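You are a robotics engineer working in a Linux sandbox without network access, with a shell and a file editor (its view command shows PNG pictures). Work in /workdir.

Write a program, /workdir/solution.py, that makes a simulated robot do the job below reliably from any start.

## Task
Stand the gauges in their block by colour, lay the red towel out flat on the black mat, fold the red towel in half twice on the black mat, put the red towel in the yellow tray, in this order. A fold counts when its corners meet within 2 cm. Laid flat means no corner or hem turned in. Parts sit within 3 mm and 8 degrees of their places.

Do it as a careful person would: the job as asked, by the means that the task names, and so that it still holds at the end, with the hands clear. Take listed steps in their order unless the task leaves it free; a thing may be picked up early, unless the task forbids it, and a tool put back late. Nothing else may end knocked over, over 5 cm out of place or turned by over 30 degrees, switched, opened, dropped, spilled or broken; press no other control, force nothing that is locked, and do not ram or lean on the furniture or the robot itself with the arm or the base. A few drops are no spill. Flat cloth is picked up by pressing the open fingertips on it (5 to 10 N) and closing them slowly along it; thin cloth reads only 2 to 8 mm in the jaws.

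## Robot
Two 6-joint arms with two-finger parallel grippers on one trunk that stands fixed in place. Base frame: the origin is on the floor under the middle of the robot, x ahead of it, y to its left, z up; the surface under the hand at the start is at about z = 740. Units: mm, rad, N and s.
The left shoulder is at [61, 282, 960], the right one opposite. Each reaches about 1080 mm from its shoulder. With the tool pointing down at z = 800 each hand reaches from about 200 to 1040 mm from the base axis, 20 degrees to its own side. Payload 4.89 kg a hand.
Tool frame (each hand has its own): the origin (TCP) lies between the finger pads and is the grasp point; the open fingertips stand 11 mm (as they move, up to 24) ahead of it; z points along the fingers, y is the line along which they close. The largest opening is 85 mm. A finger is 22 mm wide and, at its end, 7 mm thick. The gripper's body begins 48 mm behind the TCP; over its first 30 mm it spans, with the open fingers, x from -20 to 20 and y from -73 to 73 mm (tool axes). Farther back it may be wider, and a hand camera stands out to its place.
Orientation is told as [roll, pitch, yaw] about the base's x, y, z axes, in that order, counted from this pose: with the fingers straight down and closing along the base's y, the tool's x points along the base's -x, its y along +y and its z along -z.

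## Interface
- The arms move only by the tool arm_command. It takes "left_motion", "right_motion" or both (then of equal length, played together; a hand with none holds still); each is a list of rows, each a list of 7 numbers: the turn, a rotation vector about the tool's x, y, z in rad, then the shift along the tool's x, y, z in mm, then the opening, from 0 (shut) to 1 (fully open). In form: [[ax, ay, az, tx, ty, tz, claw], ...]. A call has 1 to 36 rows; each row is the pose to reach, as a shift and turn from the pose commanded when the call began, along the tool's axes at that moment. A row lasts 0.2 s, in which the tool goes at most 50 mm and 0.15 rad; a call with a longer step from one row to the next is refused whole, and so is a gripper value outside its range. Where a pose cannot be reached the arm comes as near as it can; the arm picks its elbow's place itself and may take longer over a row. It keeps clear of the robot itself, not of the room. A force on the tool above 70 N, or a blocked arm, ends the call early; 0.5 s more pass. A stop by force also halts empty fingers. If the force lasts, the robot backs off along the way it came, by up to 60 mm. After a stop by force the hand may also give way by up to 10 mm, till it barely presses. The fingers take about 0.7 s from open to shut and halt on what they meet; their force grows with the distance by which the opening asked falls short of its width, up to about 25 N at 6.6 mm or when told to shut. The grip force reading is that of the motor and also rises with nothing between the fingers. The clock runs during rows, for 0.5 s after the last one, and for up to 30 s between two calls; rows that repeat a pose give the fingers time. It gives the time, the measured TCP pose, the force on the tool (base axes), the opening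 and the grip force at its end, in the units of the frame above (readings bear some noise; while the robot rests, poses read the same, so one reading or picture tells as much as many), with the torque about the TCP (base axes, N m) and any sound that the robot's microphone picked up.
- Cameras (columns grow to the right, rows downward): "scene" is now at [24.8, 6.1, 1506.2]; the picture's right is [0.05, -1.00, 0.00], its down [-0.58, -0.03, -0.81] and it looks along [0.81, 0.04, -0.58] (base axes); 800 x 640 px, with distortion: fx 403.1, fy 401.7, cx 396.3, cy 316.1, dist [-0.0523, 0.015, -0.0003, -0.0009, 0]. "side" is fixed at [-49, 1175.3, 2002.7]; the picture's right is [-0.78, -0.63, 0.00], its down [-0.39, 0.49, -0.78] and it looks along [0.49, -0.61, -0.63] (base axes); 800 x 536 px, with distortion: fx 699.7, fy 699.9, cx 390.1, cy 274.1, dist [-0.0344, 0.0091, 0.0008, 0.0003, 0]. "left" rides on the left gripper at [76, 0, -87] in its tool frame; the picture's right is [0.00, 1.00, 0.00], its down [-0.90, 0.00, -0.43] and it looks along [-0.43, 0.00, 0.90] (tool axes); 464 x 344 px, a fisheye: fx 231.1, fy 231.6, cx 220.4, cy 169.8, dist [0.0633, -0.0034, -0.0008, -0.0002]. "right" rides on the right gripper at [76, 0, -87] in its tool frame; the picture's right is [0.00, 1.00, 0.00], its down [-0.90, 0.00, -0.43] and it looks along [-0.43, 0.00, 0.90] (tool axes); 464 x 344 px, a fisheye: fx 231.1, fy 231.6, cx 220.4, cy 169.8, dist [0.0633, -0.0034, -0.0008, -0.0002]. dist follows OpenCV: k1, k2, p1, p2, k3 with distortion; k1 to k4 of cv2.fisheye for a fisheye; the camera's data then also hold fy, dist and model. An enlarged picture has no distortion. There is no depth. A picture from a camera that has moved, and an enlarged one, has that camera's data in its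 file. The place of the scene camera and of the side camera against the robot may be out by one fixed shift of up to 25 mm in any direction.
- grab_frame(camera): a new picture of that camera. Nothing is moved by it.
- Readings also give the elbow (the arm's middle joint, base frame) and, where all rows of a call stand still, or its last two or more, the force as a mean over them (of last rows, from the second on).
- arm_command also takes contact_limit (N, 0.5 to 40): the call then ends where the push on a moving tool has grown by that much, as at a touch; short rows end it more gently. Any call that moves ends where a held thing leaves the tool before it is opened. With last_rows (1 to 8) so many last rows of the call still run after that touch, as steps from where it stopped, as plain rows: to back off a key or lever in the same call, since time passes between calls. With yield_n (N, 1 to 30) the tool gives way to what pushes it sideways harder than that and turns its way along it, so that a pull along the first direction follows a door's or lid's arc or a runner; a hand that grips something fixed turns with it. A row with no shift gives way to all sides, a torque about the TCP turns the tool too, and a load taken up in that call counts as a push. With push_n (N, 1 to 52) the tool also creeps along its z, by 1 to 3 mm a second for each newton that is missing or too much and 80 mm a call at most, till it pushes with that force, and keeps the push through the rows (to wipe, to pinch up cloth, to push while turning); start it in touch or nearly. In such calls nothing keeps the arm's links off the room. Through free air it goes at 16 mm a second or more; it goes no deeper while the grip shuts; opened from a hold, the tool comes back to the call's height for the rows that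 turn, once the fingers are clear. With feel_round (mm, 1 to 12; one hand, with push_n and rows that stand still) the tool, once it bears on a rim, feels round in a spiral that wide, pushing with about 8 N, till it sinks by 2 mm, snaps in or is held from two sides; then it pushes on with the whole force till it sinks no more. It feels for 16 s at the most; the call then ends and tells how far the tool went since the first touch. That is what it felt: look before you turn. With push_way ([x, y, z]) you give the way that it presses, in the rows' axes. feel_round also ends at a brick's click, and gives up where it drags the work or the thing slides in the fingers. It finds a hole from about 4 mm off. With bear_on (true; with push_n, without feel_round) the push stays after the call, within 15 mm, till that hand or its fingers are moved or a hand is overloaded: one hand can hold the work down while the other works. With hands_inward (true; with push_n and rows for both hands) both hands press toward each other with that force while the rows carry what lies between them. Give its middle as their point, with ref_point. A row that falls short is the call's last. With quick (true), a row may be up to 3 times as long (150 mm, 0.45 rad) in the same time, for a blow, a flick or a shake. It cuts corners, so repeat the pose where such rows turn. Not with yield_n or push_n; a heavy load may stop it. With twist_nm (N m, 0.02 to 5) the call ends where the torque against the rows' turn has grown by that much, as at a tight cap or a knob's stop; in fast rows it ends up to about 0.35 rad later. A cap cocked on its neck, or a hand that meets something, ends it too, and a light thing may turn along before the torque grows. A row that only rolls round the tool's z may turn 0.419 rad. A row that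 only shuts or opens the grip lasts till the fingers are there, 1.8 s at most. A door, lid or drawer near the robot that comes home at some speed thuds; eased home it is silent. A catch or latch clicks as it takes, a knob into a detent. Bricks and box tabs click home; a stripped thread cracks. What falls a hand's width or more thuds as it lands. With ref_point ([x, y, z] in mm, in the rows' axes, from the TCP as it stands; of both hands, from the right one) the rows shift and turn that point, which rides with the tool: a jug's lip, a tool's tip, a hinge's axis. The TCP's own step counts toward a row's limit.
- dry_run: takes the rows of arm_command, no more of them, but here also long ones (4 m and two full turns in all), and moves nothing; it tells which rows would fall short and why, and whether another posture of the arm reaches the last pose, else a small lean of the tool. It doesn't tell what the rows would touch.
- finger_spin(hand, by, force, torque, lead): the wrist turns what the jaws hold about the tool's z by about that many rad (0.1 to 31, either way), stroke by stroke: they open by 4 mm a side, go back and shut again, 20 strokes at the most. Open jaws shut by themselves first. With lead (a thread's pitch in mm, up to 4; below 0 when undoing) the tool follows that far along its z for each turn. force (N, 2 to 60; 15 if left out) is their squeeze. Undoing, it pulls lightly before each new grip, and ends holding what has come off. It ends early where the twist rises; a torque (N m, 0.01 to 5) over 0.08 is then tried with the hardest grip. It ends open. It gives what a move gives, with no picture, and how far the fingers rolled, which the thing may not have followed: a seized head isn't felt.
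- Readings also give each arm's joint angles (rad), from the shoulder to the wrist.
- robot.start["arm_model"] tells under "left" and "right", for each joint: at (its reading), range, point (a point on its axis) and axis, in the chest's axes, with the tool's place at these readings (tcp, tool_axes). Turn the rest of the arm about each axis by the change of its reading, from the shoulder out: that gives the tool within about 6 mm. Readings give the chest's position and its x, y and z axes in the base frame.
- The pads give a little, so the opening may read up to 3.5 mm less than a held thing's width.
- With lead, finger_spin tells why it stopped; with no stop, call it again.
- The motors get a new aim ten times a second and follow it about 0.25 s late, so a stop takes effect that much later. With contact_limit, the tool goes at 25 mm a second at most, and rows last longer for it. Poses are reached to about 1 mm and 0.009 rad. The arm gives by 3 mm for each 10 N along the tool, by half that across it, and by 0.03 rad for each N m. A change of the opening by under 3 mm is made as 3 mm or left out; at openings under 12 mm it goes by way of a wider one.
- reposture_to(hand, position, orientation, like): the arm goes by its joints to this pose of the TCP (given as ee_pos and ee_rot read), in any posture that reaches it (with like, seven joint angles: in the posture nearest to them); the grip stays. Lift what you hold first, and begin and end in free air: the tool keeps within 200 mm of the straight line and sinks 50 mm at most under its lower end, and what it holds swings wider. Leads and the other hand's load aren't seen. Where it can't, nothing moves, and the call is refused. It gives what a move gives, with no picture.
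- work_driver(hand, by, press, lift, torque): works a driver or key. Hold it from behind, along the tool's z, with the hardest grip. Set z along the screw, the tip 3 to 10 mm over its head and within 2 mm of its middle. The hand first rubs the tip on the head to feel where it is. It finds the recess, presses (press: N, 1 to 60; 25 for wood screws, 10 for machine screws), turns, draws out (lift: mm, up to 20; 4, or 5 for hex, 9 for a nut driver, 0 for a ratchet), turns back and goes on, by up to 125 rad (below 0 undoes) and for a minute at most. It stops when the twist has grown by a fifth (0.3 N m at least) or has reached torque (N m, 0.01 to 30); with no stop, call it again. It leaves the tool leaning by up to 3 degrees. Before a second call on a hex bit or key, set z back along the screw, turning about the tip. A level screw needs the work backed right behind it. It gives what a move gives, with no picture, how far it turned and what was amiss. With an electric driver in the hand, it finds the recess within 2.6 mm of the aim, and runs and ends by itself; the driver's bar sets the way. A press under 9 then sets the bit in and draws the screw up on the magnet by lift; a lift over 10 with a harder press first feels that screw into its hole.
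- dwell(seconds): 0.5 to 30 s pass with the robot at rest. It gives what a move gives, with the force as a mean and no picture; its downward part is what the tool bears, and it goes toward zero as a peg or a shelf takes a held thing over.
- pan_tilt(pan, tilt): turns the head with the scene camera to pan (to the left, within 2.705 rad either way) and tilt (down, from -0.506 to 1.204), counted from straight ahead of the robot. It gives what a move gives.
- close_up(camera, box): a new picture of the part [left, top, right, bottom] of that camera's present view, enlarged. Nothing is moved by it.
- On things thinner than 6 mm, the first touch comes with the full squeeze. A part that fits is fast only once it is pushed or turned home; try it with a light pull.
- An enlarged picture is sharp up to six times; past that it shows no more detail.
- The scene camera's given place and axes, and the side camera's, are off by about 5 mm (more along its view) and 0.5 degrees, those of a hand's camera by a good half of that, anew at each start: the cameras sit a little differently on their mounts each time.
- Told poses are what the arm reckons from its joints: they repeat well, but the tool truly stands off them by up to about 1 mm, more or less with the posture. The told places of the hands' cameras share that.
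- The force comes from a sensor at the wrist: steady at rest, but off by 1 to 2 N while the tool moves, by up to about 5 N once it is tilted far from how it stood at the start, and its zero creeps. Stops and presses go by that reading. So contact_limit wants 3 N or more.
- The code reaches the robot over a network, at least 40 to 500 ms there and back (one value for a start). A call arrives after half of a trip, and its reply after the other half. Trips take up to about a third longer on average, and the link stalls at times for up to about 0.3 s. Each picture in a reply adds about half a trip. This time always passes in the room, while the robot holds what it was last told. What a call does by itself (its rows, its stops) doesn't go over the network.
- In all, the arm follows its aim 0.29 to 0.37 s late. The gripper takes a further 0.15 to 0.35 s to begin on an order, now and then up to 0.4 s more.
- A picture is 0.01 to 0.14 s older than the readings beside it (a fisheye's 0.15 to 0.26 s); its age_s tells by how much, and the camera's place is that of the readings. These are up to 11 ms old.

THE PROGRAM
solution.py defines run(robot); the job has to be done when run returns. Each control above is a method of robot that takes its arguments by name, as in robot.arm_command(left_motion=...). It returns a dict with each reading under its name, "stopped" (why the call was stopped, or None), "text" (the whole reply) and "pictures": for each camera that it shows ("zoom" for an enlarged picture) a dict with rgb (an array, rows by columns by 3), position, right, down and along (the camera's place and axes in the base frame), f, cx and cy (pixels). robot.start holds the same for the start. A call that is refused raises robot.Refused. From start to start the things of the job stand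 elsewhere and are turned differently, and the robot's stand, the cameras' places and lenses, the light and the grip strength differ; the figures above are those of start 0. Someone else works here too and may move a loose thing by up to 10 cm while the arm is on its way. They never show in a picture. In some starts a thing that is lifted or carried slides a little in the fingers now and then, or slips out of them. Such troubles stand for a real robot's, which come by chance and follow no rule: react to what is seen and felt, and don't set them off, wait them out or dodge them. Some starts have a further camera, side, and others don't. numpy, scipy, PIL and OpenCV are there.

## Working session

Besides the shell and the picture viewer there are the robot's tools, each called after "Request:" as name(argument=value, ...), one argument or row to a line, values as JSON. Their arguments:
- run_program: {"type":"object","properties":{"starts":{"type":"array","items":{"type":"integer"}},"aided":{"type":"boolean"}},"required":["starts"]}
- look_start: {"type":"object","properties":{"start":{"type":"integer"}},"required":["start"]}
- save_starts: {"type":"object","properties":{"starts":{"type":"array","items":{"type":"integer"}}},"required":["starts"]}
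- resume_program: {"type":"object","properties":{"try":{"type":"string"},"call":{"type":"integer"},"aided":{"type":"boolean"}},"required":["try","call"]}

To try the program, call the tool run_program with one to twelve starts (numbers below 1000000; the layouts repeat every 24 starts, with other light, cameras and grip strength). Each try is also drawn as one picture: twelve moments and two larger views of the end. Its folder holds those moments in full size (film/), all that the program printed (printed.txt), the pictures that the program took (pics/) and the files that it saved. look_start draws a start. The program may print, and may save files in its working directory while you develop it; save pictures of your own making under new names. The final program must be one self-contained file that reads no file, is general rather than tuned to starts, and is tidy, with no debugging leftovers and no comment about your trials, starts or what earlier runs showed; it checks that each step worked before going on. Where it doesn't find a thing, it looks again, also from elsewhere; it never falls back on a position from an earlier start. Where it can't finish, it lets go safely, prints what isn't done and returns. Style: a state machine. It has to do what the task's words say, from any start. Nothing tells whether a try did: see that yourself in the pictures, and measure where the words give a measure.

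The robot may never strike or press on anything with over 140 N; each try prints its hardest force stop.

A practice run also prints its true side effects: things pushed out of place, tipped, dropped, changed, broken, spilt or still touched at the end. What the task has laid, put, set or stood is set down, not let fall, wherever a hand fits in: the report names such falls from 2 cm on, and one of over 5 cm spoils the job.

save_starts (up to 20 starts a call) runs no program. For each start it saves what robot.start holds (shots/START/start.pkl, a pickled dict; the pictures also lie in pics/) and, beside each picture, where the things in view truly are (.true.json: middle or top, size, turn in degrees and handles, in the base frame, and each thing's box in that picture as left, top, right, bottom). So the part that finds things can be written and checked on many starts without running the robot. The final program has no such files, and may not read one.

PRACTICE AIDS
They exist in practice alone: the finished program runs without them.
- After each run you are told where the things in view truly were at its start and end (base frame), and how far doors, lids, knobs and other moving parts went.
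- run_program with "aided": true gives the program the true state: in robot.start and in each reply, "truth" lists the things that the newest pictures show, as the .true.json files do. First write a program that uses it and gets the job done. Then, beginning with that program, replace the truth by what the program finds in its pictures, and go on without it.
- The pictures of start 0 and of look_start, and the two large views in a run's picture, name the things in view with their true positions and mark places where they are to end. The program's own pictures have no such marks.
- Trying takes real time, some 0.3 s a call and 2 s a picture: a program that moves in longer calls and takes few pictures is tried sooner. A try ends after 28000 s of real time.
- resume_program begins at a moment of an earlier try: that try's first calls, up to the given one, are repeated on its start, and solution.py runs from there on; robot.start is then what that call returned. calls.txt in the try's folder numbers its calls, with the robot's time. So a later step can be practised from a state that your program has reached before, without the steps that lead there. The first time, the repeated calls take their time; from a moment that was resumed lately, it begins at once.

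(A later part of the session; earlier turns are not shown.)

View /workdir/dev/v.png

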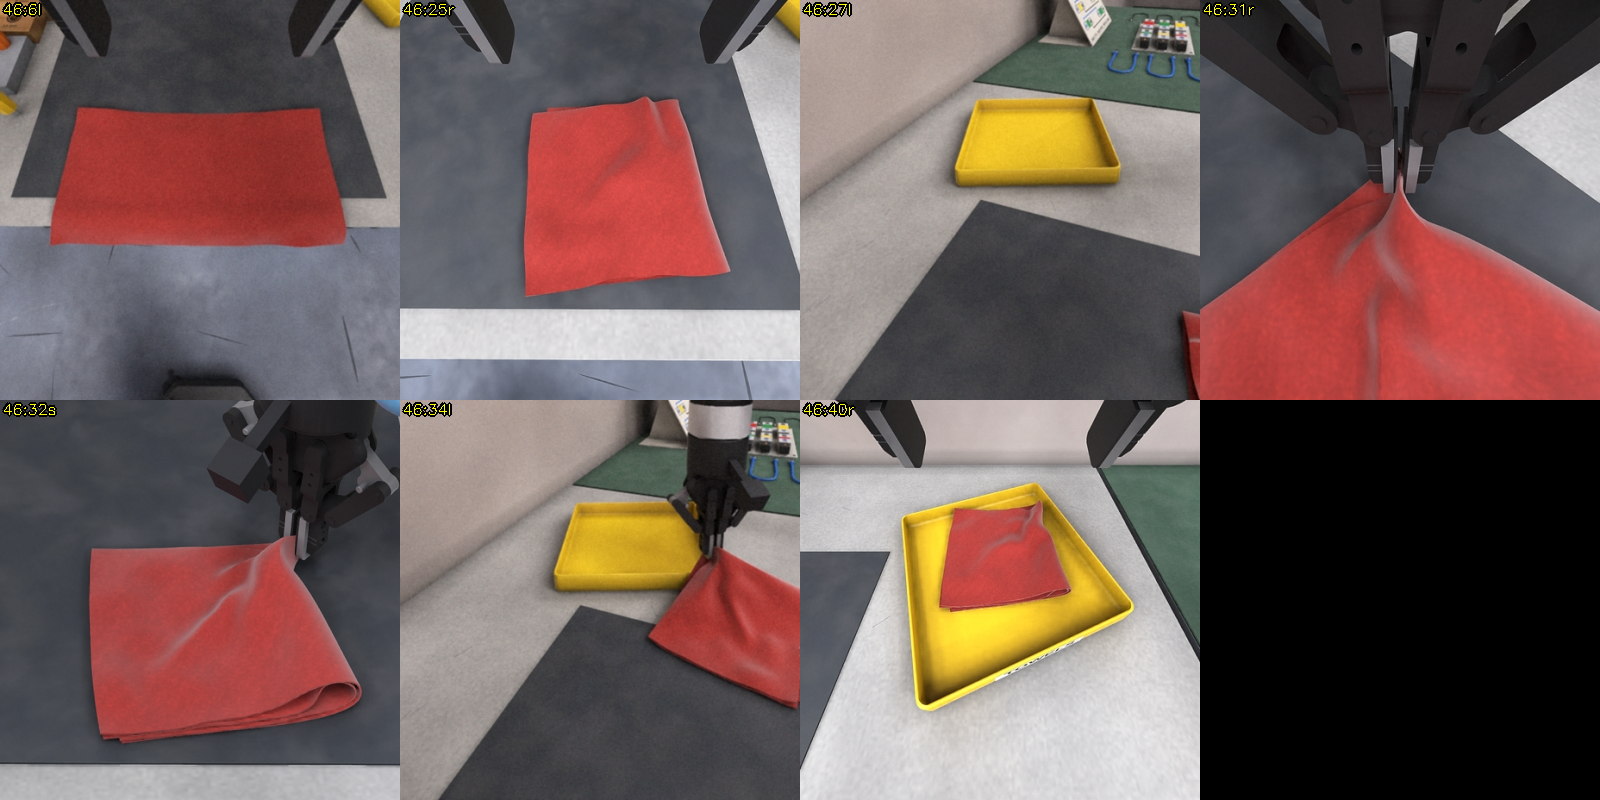

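```bash
cd /workdir && cat src/30_gauge_work.py
```

```text
# ---------------------------------------------------------------- working with the gauges

class Grasp:
    """A way to take a gauge: the tool's pose and opening, and how the gauge then sits in the tool."""

    def __init__(self, gauge, place, axes, opening, endwise=False):
        self.place, self.axes, self.opening, self.endwise = place, axes, opening, endwise
        self.colour = gauge.colour
        self.centre = axes.T @ (gauge.centre - place)
        self.axis = axes.T @ gauge.axis
        self.exit = unit(UP - axes[:, 2]) if gauge.tilt > 0.1 else UP

    def upright_at(self, tip, yaw):
        """The tool's pose that holds the gauge upright with the end of its pin at tip."""
        axes = tool(yaw, np.arctan2(-self.axis[0], -self.axis[2]))
        return tip + UP * TIP - axes @ self.centre, axes


class GaugeWork:
    """Brings the six gauges into the block with the left hand."""

    hand = "left"

    def __init__(self, rig):
        self.rig = rig
        self.block, self.stand = new_block(), None
        self.gauges = {}
        self.attempts = dict.fromkeys(COLOURS, 0)

    @property
    def plates(self):
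        return [self.block] + [self.stand] * (self.stand is not None)

    def hole(self, colour):
        return self.block.holes()[COLOURS.index(colour)]

    def seated(self, colour):
        gauge = self.gauges.get(colour)
        if gauge is None or gauge.tilt > 0.14:
            return False
        off = gauge.centre - UP * HANDLE_HALF - self.hole(colour)
        return norm(off[:2]) < 4 and abs(off[2]) < 3

    # -- looking

    def view(self, target, half, distance, yaw=0.0, slant=0.0):
        """A close picture of a box around the target; the camera slants as the arm's reach needs."""
        for slant in slant + np.arange(8) * 0.1:
            place, axes = viewpoint(target, distance, yaw, slant)
            if spare_reach(self.hand, place, axes) > 8:
                break
        self.rig.travel(self.hand, place, axes, FULL_OPEN, height=min(890.0, max(place[2], 860.0)), settle=2)
        return self.rig.zoom(self.hand, box_around(target, half))

    def overview(self, shift=0.0):
        middle = vec(self.block.top[0] - 135, self.block.top[1] + 20, TABLE + 15)
        views = []
        for side in (-1, 1):
            place, axes = viewpoint(middle + (shift, side * 85, 0), 390, 0.0, 0.12)
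            self.rig.travel(self.hand, place, axes, FULL_OPEN, settle=2)
            views.append(self.rig.zoom(self.hand, box_around(middle, np.array([190, 190, 0]))))
        return views, middle[:2] - (215, 220), middle[:2] + (215, 220)

    def find_block(self, scene):
        """Find the block from the head, then measure it and the hand camera from close by."""
        rig, block = self.rig, self.block
        if block.search([scene], (620, -100), (1000, 700), np.arange(-6, 6) * np.pi / 12) < 0.25:
            raise Retry("the gauge block is not in sight")
        views, low, high = self.overview()
        rig.balance(self.hand, views[0], low, high)
        rig.balance(self.hand, views[1], low, high)
        block.search(views[:1], block.top[:2] - 60, block.top[:2] + 60, np.arange(-18, 18) * np.pi / 36)
        rim = np.array([way(a) for a in np.arange(12) * np.pi / 6])

        def ring_match(yaw):
            block.yaw = yaw
            return sum(views[0].read(views[0].likeness(c), hole + rim * (radius - 1.5)).mean()
                       for c, hole, radius in zip(COLOURS, block.holes(), block.radii))
        block.yaw = max((block.yaw, wrap(block.yaw + np.pi)), key=ring_match)
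        close = [self.view(block.top, np.array([48, 72, 0]), 220, yaw, slant)
                 for yaw, slant in ((1.2, 0.3), (0, 0.75), (0, 0.2), (-1.2, 0.3))]
        rig.seat[self.hand], spread = calibrate(views + close, block)
        log('block', block.top, block.yaw * 1000, 'seat', rig.seat[self.hand] * [1, 1, 1, 57, 57, 57], spread)

    def survey(self):
        """Find the stand and the gauges that are not seated; what is missing is looked for from other places."""
        self.gauges = {c: gauge for c, gauge in self.gauges.items() if self.seated(c)}
        for shift in (0.0, 70.0, -90.0):
            views, low, high = self.overview(shift)
            self.find_stand(views, low + 60, high - 60)
            wide = 90 * (shift != 0)
            for colour in COLOURS:
                if colour not in self.gauges:
                    gauge = find_gauge(colour, views, low - wide, high + wide, self.plates)
                    if gauge:
                        self.gauges[colour] = gauge
                    log('survey', colour, *describe(self.rig, gauge))
            if len(self.gauges) == len(COLOURS):
                break

    def check_block(self):
        """Look at the block from two sides; tells whether every gauge is seen to stand in its hole."""
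        views = [self.view(self.block.top + UP * 20, np.array([42, 66, 20]), 250, yaw, 0.35) for yaw in (-0.8, 0.8)]
        for colour in COLOURS:
            self.gauges[colour] = Gauge(colour, self.hole(colour) + UP * HANDLE_HALF, UP).sharpen(views)
            log('check', colour, *describe(self.rig, self.gauges[colour]))
            if self.gauges[colour].score < 0.35 or not self.seated(colour):
                del self.gauges[colour]
        return len(self.gauges) == len(COLOURS)

    def find_stand(self, views, low, high):
        stand = new_stand()
        fit = stand.search(views, low, high, np.arange(-18, 18) * np.pi / 36)
        self.stand = stand if fit > 0.35 else None
        seen = refine_stand(views, stand) if self.stand else None
        log('stand', fit, stand.top, stand.yaw, seen, truth(None, 'drip stand'))

    def locate(self, colour, views, near):
        gauge = find_gauge(colour, views, near[:2] - 40, near[:2] + 40, self.plates)
        log('locate', colour, *describe(self.rig, gauge))
        if gauge is None:
            raise Retry(f"the {colour} gauge is no longer where it was")
        self.gauges[colour] = gauge
        return gauge

    # -- planning

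    def clearance(self, points, ignore=None):
        """How far points stay from the things on the table, and from the card behind the block."""
        low = points[points[:, 2] < TABLE + 110]
        things = self.plates + [g for c, g in self.gauges.items() if c != ignore]
        gaps = [thing.distance(low).min() for thing in things] if len(low) else []
        return min(gaps + [self.block.top[0] + 125 - points[:, 0].max(), 30.0])

    def room(self, place, axes, opening, exit_way, ignore, load=None):
        """The clearance of the hand at a pose and on its way out; below zero if it cannot be there."""
        away = place + exit_way * 60
        spare = min(spare_reach(self.hand, p, axes) for p in (place, away, vec(away[:2], 890)))
        if spare < 8:
            return spare - 58
        points = hand_points(opening) @ axes.T + place
        if min(points[:, 2].min() - 0.5, arm_posture(self.hand, place, axes)[2][:, 2].min() - 75) < TABLE:
            return -40.0
        if load is not None:
            points = np.vstack([points, load])
        return self.clearance(np.vstack([points + exit_way * d for d in (0, 8, 18, 35)]), ignore)

    def upright_grasps(self, gauge):
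        flat = heading(gauge.axes[:, 0])
        for yaw in wrap(flat + np.arange(8) * np.pi / 4):
            for lean in (0.17, 0.0):
                axes = tool(yaw, lean)
                place = gauge.centre - UP * 1.5 - axes[:, 2] * tip_ahead(20)
                place -= way(yaw) * (-10 * np.tan(lean))
                for opening in (40.0, 30.0):
                    yield Grasp(gauge, place, axes, opening), 1.2 * abs(yaw) + 3 * (lean == 0) + (opening < 40)

    def tilted_grasps(self, gauge):
        """Grasps across the handle from which a turn of the hand brings the gauge upright."""
        for side in (1, -1):
            yaw = wrap(heading(gauge.axis * side))
            for final in np.radians((10, 25, 38, 50, 60, 68)):
                for final in (final, -final):
                    lean = final - side * gauge.tilt
                    if abs(lean) > 0.95 or final * side < -0.2:
                        continue
                    axes = tool(yaw, lean)
                    for along, opening in ((4, 36.0), (9, 36.0), (4, 28.0), (9, 28.0)):
                        place = self.reach_down(gauge.centre + gauge.axis * along, gauge, axes)
                        yield Grasp(gauge, place, axes, opening), (
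                            4 * abs(abs(final) - min(0.87, gauge.tilt / 2)) + (opening < 36) + (along > 4))

    def reach_down(self, spot, gauge, axes, width=20.0):
        """The tool's place that has the pads at this spot, as deep as the ground lets the fingertips go."""
        under = [p.top[2] for p in self.plates if p.distance(vec(gauge.centre[:2], TABLE)) < 0]
        place = spot - axes[:, 2] * (tip_ahead(width) - 11)
        lowest = place[2] + axes[2, 2] * tip_ahead(width) - 11 * abs(axes[2, 0])
        return place + UP * max(0.0, (under[0] if under else TABLE) + 2.6 - lowest)

    def shifting_grasps(self, gauge):
        """Grasps from straight above, across or end to end, that serve to lay a gauge down elsewhere."""
        for quarter in range(4):
            axes = tool(wrap(heading(gauge.axis) + quarter * np.pi / 2))
            if quarter % 2 == 0:
                for along, opening in ((0, 36.0), (0, 27.0), (10, 27.0), (-10, 27.0)):
                    place = self.reach_down(gauge.centre + gauge.axis * along, gauge, axes)
                    yield Grasp(gauge, place, axes, opening), abs(along) / 10 + (opening < 36)
            elif abs(gauge.axis[2]) < 0.2:
                for aside in (0, 3, -3, 6, -6):
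                    for opening in (74.0, 68.0):
                        spot = gauge.centre - gauge.axis * PIN_LENGTH / 2 + axes[:, 0] * aside
                        place = self.reach_down(spot, gauge, axes, 58.0)
                        yield Grasp(gauge, place, axes, opening, True), 2 + abs(aside) / 4 + (opening < 74) / 2

    def best_grasp(self, gauge, candidates, usable=lambda grasp: True):
        """The grasp with the most room for the least cost, and its room."""
        rated = []
        for grasp, cost in candidates:
            room = self.room(grasp.place, grasp.axes, grasp.opening, grasp.exit, gauge.colour)
            rated.append((min(room, 7.0) * 1.5 - cost, room, grasp))
        rated.sort(key=lambda r: -r[0])
        return next(((grasp, room) for _, room, grasp in rated[:12] if usable(grasp)), (None, -50.0))

    def best_yaw(self, grasp, hole):
        """The hand's yaw for standing the held gauge in a hole, and the room that it leaves."""
        handle = hole + UP * (HANDLE_HALF + 1) + Gauge.CORNERS * [1, 1, 0.99]
        best = (-np.inf, 0.0, -50.0)
        for yaw in sorted(np.arange(-7, 8) * np.pi / 8, key=abs):
            if 7.0 - abs(yaw) <= best[0]:
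                break
            place, axes = grasp.upright_at(hole - UP * PIN_LENGTH, yaw)
            room = self.room(place, axes, 32.0, UP, grasp.colour, handle + UP * 7)
            best = max(best, (min(room, 7.0) - abs(yaw), yaw, room))
        return best[1:]

    def best_rest(self, grasp):
        """An open hole of the drip stand and a yaw for standing the held gauge there, with the room."""
        options = []
        for i, hole in enumerate(self.stand.holes() if self.stand else []):
            others = [g.distance(hole + UP * 20) for c, g in self.gauges.items() if c != grasp.colour]
            if min(others, default=99) > 20:
                yaw, room = self.best_yaw(grasp, hole)
                options.append((min(room, 7.0) - abs(yaw) - hole[0] / 100, i, yaw, room))
        return max(options)[1:] if options else (None, 0.0, -50.0)

    def plan(self, gauge):
        """What to do with a gauge next: (kind of move, grasp, room)."""
        if gauge.tilt < 0.1:
            hole = self.hole(gauge.colour)
            grasp, room = self.best_grasp(gauge, self.upright_grasps(gauge),
                                          lambda g: self.best_yaw(g, hole)[1] > 1.5)
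            return "seat", grasp, room
        grasp, room = self.best_grasp(gauge, self.tilted_grasps(gauge), lambda g: self.best_rest(g)[2] > 3)
        if room > 2:
            return "raise", grasp, room
        other, other_room = self.best_grasp(gauge, self.shifting_grasps(gauge))
        return ("shift", other, other_room - 3) if other_room > room else ("raise", grasp, room - 3)

    def choose(self):
        """The gauge to handle next: leaning ones, then standing ones, then lying ones, given room."""
        def rank(gauge):
            kind = 0 if 0.1 < gauge.tilt < 1.2 else 1 if gauge.tilt <= 0.1 else 2
            return self.attempts[gauge.colour] // 4, kind, -self.hole(gauge.colour)[0]
        waiting = sorted((g for c, g in self.gauges.items() if not self.seated(c) and self.attempts[c] < 10),
                         key=rank)
        rooms = []
        for gauge in waiting:
            kind, grasp, room = self.plan(gauge)
            log('choose', gauge.colour, kind, room)
            if room > 2:
                return gauge
            rooms.append(room if grasp else -np.inf)
        return waiting[int(np.argmax(rooms))] if rooms and max(rooms) > -12 else None

    # -- handling

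    def holds(self):
        return self.rig.width(self.hand) > 13

    def carry(self, place, axes):
        self.rig.travel(self.hand, place, axes, settle=2)
        if not self.holds():
            raise Retry("the gauge has slipped from the fingers")
        if norm(self.rig.measured(self.hand)[0] - place) > 4:
            self.rig.travel(self.hand, place, axes, settle=2)

    def pick(self, gauge):
        """Measure the gauge from close by and take it; returns the kind of move and the grasp."""
        rig, hand, colour = self.rig, self.hand, gauge.colour
        self.attempts[colour] += 1
        half = np.array([42, 42, 25])
        kind, grasp, _ = self.plan(gauge)
        yaw = np.clip(split(grasp.axes)[0], -1.6, 1.6) if grasp else 0.0
        views = [self.view(gauge.centre, half, 225, yaw, 0.0)]
        if kind != "seat":
            side = wrap(heading(gauge.axis) + np.pi / 2, np.pi)
            views.append(self.view(gauge.centre, half, 260, side, 0.6))
            gauge = self.locate(colour, views, gauge.centre)
            kind, grasp, _ = self.plan(gauge)
        if grasp is None:
            raise Retry(f"there is no room to take the {colour} gauge")
        rig.travel(hand, grasp.place + grasp.exit * 55, grasp.axes, grasp.opening, settle=3)
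        views.append(rig.zoom(hand, box_around(gauge.centre, half * 0.8)))
        before, gauge = gauge, self.locate(colour, views, gauge.centre)
        if norm(gauge.centre - before.centre) > 8 or gauge.match(views[-1]) < 0.25:
            raise Retry(f"the {colour} gauge has moved")
        place = grasp.place + (gauge.centre - before.centre) * [1, 1, kind != "seat" and gauge.tilt < 1.2]
        if kind == "seat":
            place[2] += gauge.centre[2] - before.centre[2]
        axes = grasp.axes
        log('pick', colour, kind, place, np.degrees(split(axes)[0]), np.degrees(norm(split(axes)[1])), grasp.opening)
        rig.trim(hand, place + grasp.exit * (32 if kind == "seat" else 25), axes)
        if rig.go(hand, place, step=5, contact_limit=5)["stopped"]:
            short = (rig.measured(hand)[0] - place) @ grasp.exit
            log('stopped short', short, rig.force(hand))
            rig.go(hand, rig.aim[hand][0] + grasp.exit * (1.5 if short < 4 else 45), step=15)
            if short >= 4:
                raise Retry(f"the fingers met something on their way to the {colour} gauge")
        rig.move({hand: [(None, None, w) for w in np.linspace(grasp.opening, 54 if grasp.endwise else 15, 6)[1:]]
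                  + [(None, None, 0.0)]}, settle=3)
        held = Grasp(gauge, *rig.measured(hand), grasp.opening, grasp.endwise)
        width = rig.width(hand)
        log('gripped', width, rig.now['left_grasp_force'], rig.force(hand), held.centre, held.axis)
        if not (54 < width < 63 if grasp.endwise else 15 < width < 23):
            self.release(grasp.opening, grasp.exit)
            raise Retry(f"the fingers did not close on the {colour} gauge")
        held.centre[1] *= grasp.endwise
        del self.gauges[colour]
        rig.go(hand, rig.aim[hand][0] + grasp.exit * 32, step=12)
        return kind, held

    def release(self, opening, exit_way=UP):
        rig, hand = self.rig, self.hand
        rig.squeeze(hand, opening, 4)
        rig.go(hand, rig.aim[hand][0] + exit_way * 45, step=15)

    def insert(self, held, hole, yaw, slack):
        """Lower the pin into a hole until the handle bears; feel for the hole if the pin meets the rim."""
        rig, hand = self.rig, self.hand
        rim, axes = held.upright_at(hole, yaw)
        down = (axes.T @ -UP).tolist()

        def depth():
            return rim[2] - rig.measured(hand)[0][2]

        rig.trim(hand, rim + UP * 4, axes)
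        stopped = rig.go(hand, rim - UP * 6, step=1.5, contact_limit=4)["stopped"]
        log('enter', depth(), rig.force(hand), stopped and stopped[:40])
        if stopped and depth() < 5 and self.holds():
            reply = rig.move({hand: [HOLD] * 3}, push_n=8, feel_round=4 + slack, push_way=down)
            rig.aim[hand] = rig.measured(hand)
            log('felt', depth(), rig.measured(hand)[0] - rim, rig.force(hand), reply['text'][-300:].replace('\n', '|'))
        for limit in (6, 12):
            if 3 < depth() < PIN_LENGTH - 1.5 and self.holds():
                rig.go(hand, vec(rig.aim[hand][0][:2], rim[2] - PIN_LENGTH - 4), step=3, contact_limit=limit)
                log('down', depth(), rig.force(hand))
        return depth()

    def seat(self, held):
        rig, hand, colour = self.rig, self.hand, held.colour
        hole = self.hole(colour)
        yaw, _ = self.best_yaw(held, hole)
        self.carry(*held.upright_at(hole + UP * 16, yaw))
        view = rig.zoom(hand, box_around(hole + UP * 22, np.array([28, 28, 30])))
        i = COLOURS.index(colour)
        ring = find_circle(view, view.likeness(colour), hole, self.block.radii[i])
        log('ring', None if ring is None else ring - hole, 'truth', *describe(rig, None, colour))
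        if ring is not None:
            hole = ring
        depth = self.insert(held, hole, yaw, 0)
        self.finish(held, hole, depth)

    def finish(self, held, hole, depth):
        """Let go of a gauge that is in its hole; lay down one that is not."""
        if not self.holds():
            raise Retry("the gauge has slipped from the fingers")
        if depth < 9:
            self.rig.go(self.hand, self.rig.aim[self.hand][0] + UP * 25, step=10)
            self.shift(held)
            raise Retry(f"the {held.colour} gauge did not go into its hole")
        self.release(32.0)
        self.gauges[held.colour] = Gauge(held.colour, hole + UP * HANDLE_HALF, UP)
        log('placed', *describe(self.rig, self.gauges[held.colour]))

    def raise_up(self, held):
        i, yaw, _ = self.best_rest(held)
        if i is None:
            return self.seat(held)
        hole = self.stand.holes()[i]
        self.carry(*held.upright_at(hole + UP * 16, yaw))
        self.finish(held, hole, self.insert(held, hole, yaw, 2))

    def shift(self, held):
        """Lay or stand the held gauge on a free part of the table, as it sits in the fingers."""
        rig, hand = self.rig, self.hand
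        spots = level_grid(self.block.top[:2] - (265, 90), self.block.top[:2] + (-225, 130), 15, TABLE + 10)
        ring = np.array([way(a) * r for a in np.arange(8) * np.pi / 4 for r in (20, 45)])
        spot = max(spots.reshape(-1, 3), key=lambda s: self.clearance(s + ring) - norm(s - spots.mean((0, 1))) / 50)
        if held.endwise:
            axes = tool()
        elif abs(held.axis[2]) > 0.8:
            axes = held.upright_at(spot, 0.0)[1]
        else:
            axes = tool(np.pi / 2, np.arctan2(held.axis[2] * np.sign(held.axis[0]), abs(held.axis[0])))
        axis = axes @ held.axis
        centre = vec(spot[:2], TABLE + max(HANDLE_FLAT, TIP * abs(axis[2])))
        place = centre - axes @ held.centre
        self.carry(place + UP * 14, axes)
        rig.go(hand, place - UP * 8, step=2.5, contact_limit=3.5)
        rig.go(hand, rig.aim[hand][0] + UP * 0.8)
        self.release(76.0 if held.endwise else 36.0)
        self.gauges[held.colour] = Gauge(held.colour, centre, axis)

    def handle(self, gauge):
        kind, held = self.pick(gauge)
        {"seat": self.seat, "raise": self.raise_up, "shift": self.shift}[kind](held)
```

```bash
cd /workdir && cat src/20_gauge_vision.py
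```

```text
# ---------------------------------------------------------------- seeing the gauge set

PIN_RADIUS = {"red": 2.5, "orange": 3.0, "yellow": 4.0, "green": 5.0, "blue": 6.0, "black": 7.0}
COLOURS = tuple(PIN_RADIUS)
PIN_LENGTH = 20.0
HANDLE_HALF = 20.0
HANDLE_RADIUS = 10.5
HANDLE_FLAT = 9.7
TIP = HANDLE_HALF + PIN_LENGTH
HOLE_GRID = np.array([[x, y, 0.0] for x in (27, -27) for y in (50, 0, -50)])
RING_WIDTH = 4.5
STAND_HOLE = 8.0
UNTILTED = (0.03, 0.03, 1e6, 1e8, 1e8, 8)


class Plate:
    """The gauge block or the drip stand: a box with six holes in its top."""

    def __init__(self, name, half, height, radii):
        self.name, self.half, self.radii = name, np.array(half, float), np.array(radii, float)
        self.top, self.yaw = vec(0, 0, TABLE + height), 0.0

    def holes(self):
        return self.top + HOLE_GRID @ turn(UP, self.yaw).T

    def distance(self, points):
        """Distance of points from the box, below zero inside it."""
        local = (points - self.top) @ turn(UP, self.yaw)
        over = np.concatenate([abs(local[..., :2]) - self.half, local[..., 2:]], -1)
        return norm(np.maximum(over, 0)) + np.minimum(over.max(-1), 0)

    def search(self, views, low, high, yaws):
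        """Slide the outline over the pictures; returns how well the best place fits."""
        step, span = 1.5, 69
        grid = level_grid(np.array(low) - span * step, np.array(high) + span * step, step, self.top[2])
        seen = sum(v.shows(grid) for v in views)
        fit = sum(v.read(v.likeness(self.name), grid) for v in views) / np.maximum(seen, 1)
        fit = np.where(seen > 0, fit - 0.5, 0).astype(np.float32)
        patch = level_grid([-span * step] * 2, [(span + 0.5) * step] * 2, step, 0)
        best = -np.inf
        for yaw in yaws:
            local = patch @ turn(UP, yaw)
            edge = (abs(local[..., :2]) - self.half).max(-1)
            hole = (norm(local[..., None, :] - HOLE_GRID) - self.radii).min(-1)
            shape = np.where(hole < 0, -3.0, np.where(edge < 0, 1.0, -1.0 * (edge < 8))).astype(np.float32)
            scores = cv2.matchTemplate(fit, shape, cv2.TM_CCORR) / (0.5 * abs(shape).sum())
            i, j = np.unravel_index(scores.argmax(), scores.shape)
            if scores[i, j] > best:
                best, self.top, self.yaw = scores[i, j], grid[i + span, j + span].copy(), yaw
        return best


def new_block():
    return Plate("wood", (56, 82), 28, [PIN_RADIUS[c] + RING_WIDTH for c in COLOURS])


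def new_stand():
    return Plate("stand", (45, 78), 24, [STAND_HOLE] * 6)


def find_circle(view, image, centre, radius, reach=3.5):
    """The middle of a level disc that is bright in the image, or None if it is hidden."""
    spokes = np.array([way(a) for a in np.arange(40) * np.pi / 20])
    centre, wanted = centre.copy(), radius
    for span in (reach, 2.0, 1.2):
        offsets, strength = find_edges(view, image, centre + spokes * radius, spokes, span)
        slopes = np.c_[spokes[:, :2], np.ones(40)]
        change, trust = solve_robustly(slopes, offsets, strength, span / 4, [0.01, 0.01, 0.5])
        centre[:2] += change[:2]
        radius += change[2]
    whole = np.mean((trust > 0.5 * strength) & (strength > 0.12)) > 0.8
    return centre if whole and abs(radius - wanted) < 1.2 else None


def find_rings(view, block):
    """The pixels of the block's coloured rings, by their number."""
    rings = {}
    for i, (colour, hole) in enumerate(zip(COLOURS, block.holes())):
        centre = find_circle(view, view.likeness(colour), hole, block.radii[i])
        if centre is not None:
            rings[i] = view.pixel(centre)
    return rings


def calibrate(views, block):
    """Fit the block's pose and the hand camera's true seat to the rings seen from several sides."""
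    sightings = []
    for view in views:
        rough = new_block()
        rough.search([view], block.top[:2] - 15, block.top[:2] + 15, [block.yaw])
        sightings.append(find_rings(view, rough))
    if sum(len(rings) >= 4 for rings in sightings) < 3:
        raise Retry("the rings on the gauge block are not in clear view")
    height = block.top[2]

    def misses(x):
        block.top, block.yaw = x[:3].copy(), x[3]
        parts = [x[4:7] / 40, x[7:] * 12, [(x[2] - height) / 1.5]]
        for view, rings in zip(views, sightings):
            view.mount(x[4:])
            for i, pixel in rings.items():
                parts.append(np.cross(block.holes()[i] - view.place, view.ray(pixel)))
        return np.hstack(parts)

    for _ in range(2):
        fit = optimize.least_squares(misses, vec(block.top, block.yaw, np.zeros(6)), loss="soft_l1",
                                     f_scale=0.4, x_scale=[1, 1, 1, 0.01, 1, 1, 1, 0.01, 0.01, 0.01])
        spread = np.sqrt(np.mean(misses(fit.x)[7:] ** 2))
        sightings = [find_rings(view, block) for view in views]
    if spread > 1.0:
        raise Retry("the views of the gauge block do not agree")
    return fit.x[4:], spread


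def refine_stand(views, stand):
    """Fit the drip stand to its open holes; returns their numbers."""
    for reach in (4.5, 2.5):
        found = [(i, find_circle(v, v.likeness("black"), hole, STAND_HOLE, reach))
                 for v in views for i, hole in enumerate(stand.holes())]
        found = [(i, centre) for i, centre in found if centre is not None]
        if not found:
            return set()
        arms = (stand.holes() - stand.top)[[i for i, _ in found]]
        misses = np.array([centre for _, centre in found]) - stand.top - arms
        slopes = np.array([row for a in arms for row in ([1, 0, -a[1]], [0, 1, a[0]])])
        change, _ = solve_robustly(slopes, misses[:, :2].ravel(), np.ones(len(slopes)), 1.0, [0.01, 0.01, 50])
        stand.top[:2] += change[:2]
        stand.yaw += change[2]
    return {i for i, _ in found}


class Gauge:
    """A pin gauge: the middle of its eight-sided handle, and axes whose z runs from pin to handle."""

    CORNERS = np.array([way((k + 0.5) * np.pi / 4) * HANDLE_RADIUS + UP * z
                        for z in (-HANDLE_HALF, HANDLE_HALF) for k in range(8)])

    def __init__(self, colour, centre, axis, roll=0.0):
        self.colour, self.centre, self.score = colour, np.array(centre, float), 0.0
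        self.axes = turn(UP, heading(axis)) @ turn([0, 1, 0], np.arccos(axis[2])) @ turn(UP, roll)

    @property
    def axis(self):
        return self.axes[:, 2]

    @property
    def tilt(self):
        return float(np.arccos(np.clip(self.axis[2], -1, 1)))

    def distance(self, points):
        """Distance of points from the handle and the pin."""
        local = (points - self.centre) @ self.axes
        out, along = norm(local[..., :2]), local[..., 2]
        parts = [np.stack([out - radius, abs(along - middle) - half], -1) for radius, middle, half in (
            (HANDLE_RADIUS, 0, HANDLE_HALF), (PIN_RADIUS[self.colour], -TIP + PIN_LENGTH / 2, PIN_LENGTH / 2))]
        return np.min([norm(np.maximum(p, 0)) + np.minimum(p.max(-1), 0) for p in parts], axis=0)

    def outline(self, view):
        """Points on the handle's outline as the camera sees it, and their outward normals."""
        corners = self.centre + self.CORNERS @ self.axes.T
        hull = corners[cv2.convexHull(view.pixel(corners).astype(np.float32), returnPoints=False)[:, 0]]
        ends = np.roll(hull, -1, axis=0)
        normals = unit(np.cross(hull - view.place, ends - hull))
        normals *= np.sign(np.sum(normals * (hull - self.centre), axis=1, keepdims=True))
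        sight = unit(self.centre - view.place)
        counts = np.maximum(1, norm(np.cross(ends - hull, sight)) / 2.2).astype(int)
        side = np.repeat(np.arange(len(hull)), counts)
        share = np.hstack([(np.arange(n) + 0.5) / n for n in counts])[:, None]
        return hull[side] * (1 - share) + ends[side] * share, normals[side]

    def fit(self, views, reaches, damping=(0.03, 0.03, 0.03, 8, 8, 8)):
        """Draw the outline onto the edges of its colour, and score the result."""
        for reach in reaches:
            slopes, misses, weights = [], [], []
            for view in views:
                points, normals = self.outline(view)
                offsets, strength = find_edges(view, view.likeness(self.colour), points, normals, reach)
                slopes.append(np.c_[normals, np.cross(points - self.centre, normals)])
                misses.append(offsets)
                weights.append(np.minimum(strength, 0.4))
            change, _ = solve_robustly(np.vstack(slopes), np.hstack(misses), np.hstack(weights),
                                       reach / 2.5, damping)
            self.centre = self.centre + change[:3]
            self.axes = Rotation.from_rotvec(change[3:]).as_matrix() @ self.axes
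        self.score = float(np.mean([self.match(view) for view in views]))
        return self

    def match(self, view):
        """From 0 to 1: how much of the outline is an edge with the right colour inside."""
        image = view.likeness(self.colour)
        points, normals = self.outline(view)
        inner = view.read(image, points - normals * 1.3)
        outer = view.read(image, points + normals * 1.3, 1.0)
        core = view.read(image, self.centre + (points - self.centre) * np.array([0.2, 0.6])[:, None, None])
        return np.mean(ramp(inner - outer, 0.03, 0.3)) * np.mean(ramp(core, 0.2, 0.5))

    def pin_evidence(self, views, end):
        """How clearly a steel pin shows at one end (+1 or -1) of the handle."""
        radius, total = PIN_RADIUS[self.colour], 0.0
        for view in views:
            across = unit(np.cross(self.axis, self.centre - view.place))
            along = self.centre + np.outer(np.linspace(TIP - 14, TIP - 3, 12), self.axis * end)
            grid = along[:, None] + np.outer(np.linspace(-radius - 1.5, radius + 1.5, 25), across)
            shade = np.median(view.read(np.log(view.rgb.min(2) + 8.0).astype(np.float32), grid, 4.0), axis=0)
            total += abs(np.diff(shade)).sum() - abs(shade[0] - shade[-1])
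        return total

    def settle(self, views, plates):
        """Decide which end bears the pin."""
        if abs(self.axis[2]) > 0.35:
            flip = self.axis[2] < 0
            if self.centre[2] < TABLE + HANDLE_HALF + 5 and abs(self.axis[2]) > 0.9:
                flip = not flip
        else:
            room = [min(p.distance(self.centre + self.axis * end * (TIP - 2)) for p in plates) for end in (1, -1)]
            if min(room) < -1 < max(room):
                flip = room[0] > room[1]
            else:
                flip = self.pin_evidence(views, 1) > self.pin_evidence(views, -1)
        if flip:
            self.axes = self.axes * [1, -1, -1]
        return self

    def sharpen(self, views):
        """The best fit from several rolls of the handle about its axis."""
        tries = [Gauge(self.colour, self.centre, self.axis, roll).fit(views, (3, 2, 1.5, 1.5))
                 for roll in np.arange(4) * np.pi / 16]
        return max(tries, key=lambda g: g.score)

    def supported(self, plates):
        """Whether the gauge touches the table or a plate, without reaching into one."""
        points = self.centre + np.vstack([self.CORNERS, self.CORNERS * [1, 1, 0]]) @ self.axes.T
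        gaps = [points[:, 2] - TABLE] + [plate.distance(points) for plate in plates]
        return -4 < np.min(gaps) and min(np.min(gaps), self.centre[2] - self.axis[2] * TIP - TABLE - 4) < 5

    def rest(self, views, plates):
        """A gauge that stands or lies has a known tilt and height: fit only what is left."""
        under = [p.top[2] for p in plates if p.distance(vec(self.centre[:2], TABLE)) < 0]
        floor = under[0] if under else TABLE
        if self.tilt < 0.25:
            axis, height = UP, floor + (HANDLE_HALF if under else TIP)
            rolls = np.arange(4) * np.pi / 16
        elif abs(self.tilt - np.pi / 2) < 0.3:
            axis, height = way(heading(self.axis)), floor + HANDLE_FLAT + 0.3
            rolls = [0.0]
        else:
            return self
        if abs(self.centre[2] - height) > 8:
            return self
        tries = [Gauge(self.colour, vec(self.centre[:2], height), axis, roll)
                 .fit(views, (4, 3, 2, 1.5, 1.5), UNTILTED) for roll in rolls]
        return max(tries, key=lambda g: g.score)


def find_gauge(colour, views, low, high, plates):
    """Search a part of the table for one gauge; returns the best fit, or None."""
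    step = 3.0
    levels = np.stack([level_grid(low, high, step, TABLE + z) for z in (10, 22, 34, 44, 56, 68)])
    shown = np.array([view.shows(levels) for view in views])
    layers = np.array([view.read(view.likeness(colour), levels) for view in views])
    solid = np.where(shown, layers, 1).min(0) * (shown.sum(0) >= 2)
    for plate in plates:
        solid[plate.distance(levels) < 4] = 0
    lumps = ndimage.gaussian_filter(solid, (0.6, 2, 2), mode="nearest")
    if colour == "black":
        lumps -= 0.9 * ndimage.grey_opening(lumps, size=(1, 17, 17))
    axes = [UP] + [way(a) for a in np.arange(6) * np.pi / 6]
    axes += [unit(way(a) + UP) for a in np.arange(8) * np.pi / 4]
    fits, first = [], lumps.max()
    for _ in range(6):
        peak = np.unravel_index(lumps.argmax(), lumps.shape)
        if lumps[peak] < max(0.12, 0.35 * first) or any(g.score > 0.8 for g in fits):
            break
        seed = levels[peak]
        lumps[norm(levels - seed) < 25] = 0
        near = [view for view in views if view.shows(seed, 5)]
        tries = [Gauge(colour, seed, axis).fit(near, (10, 8, 6, 4, 3)) for axis in axes]
        best = max(tries, key=lambda g: g.score).sharpen(near).settle(near, plates).rest(near, plates)
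        lying = [Gauge(colour, vec(seed[:2], TABLE + HANDLE_FLAT + 0.3), axis).fit(near, (10, 8, 6, 4), UNTILTED)
                 for axis in axes[1:7]]
        lying = max(lying, key=lambda g: g.score).settle(near, plates).rest(near, plates)
        fits += [gauge for gauge in (best, lying) if gauge.supported(plates)]
    best = max(fits, key=lambda g: g.score - 0.15 * (0.1 < g.tilt < 1.5), default=None)
    return best if best and best.score > 0.35 else None
```

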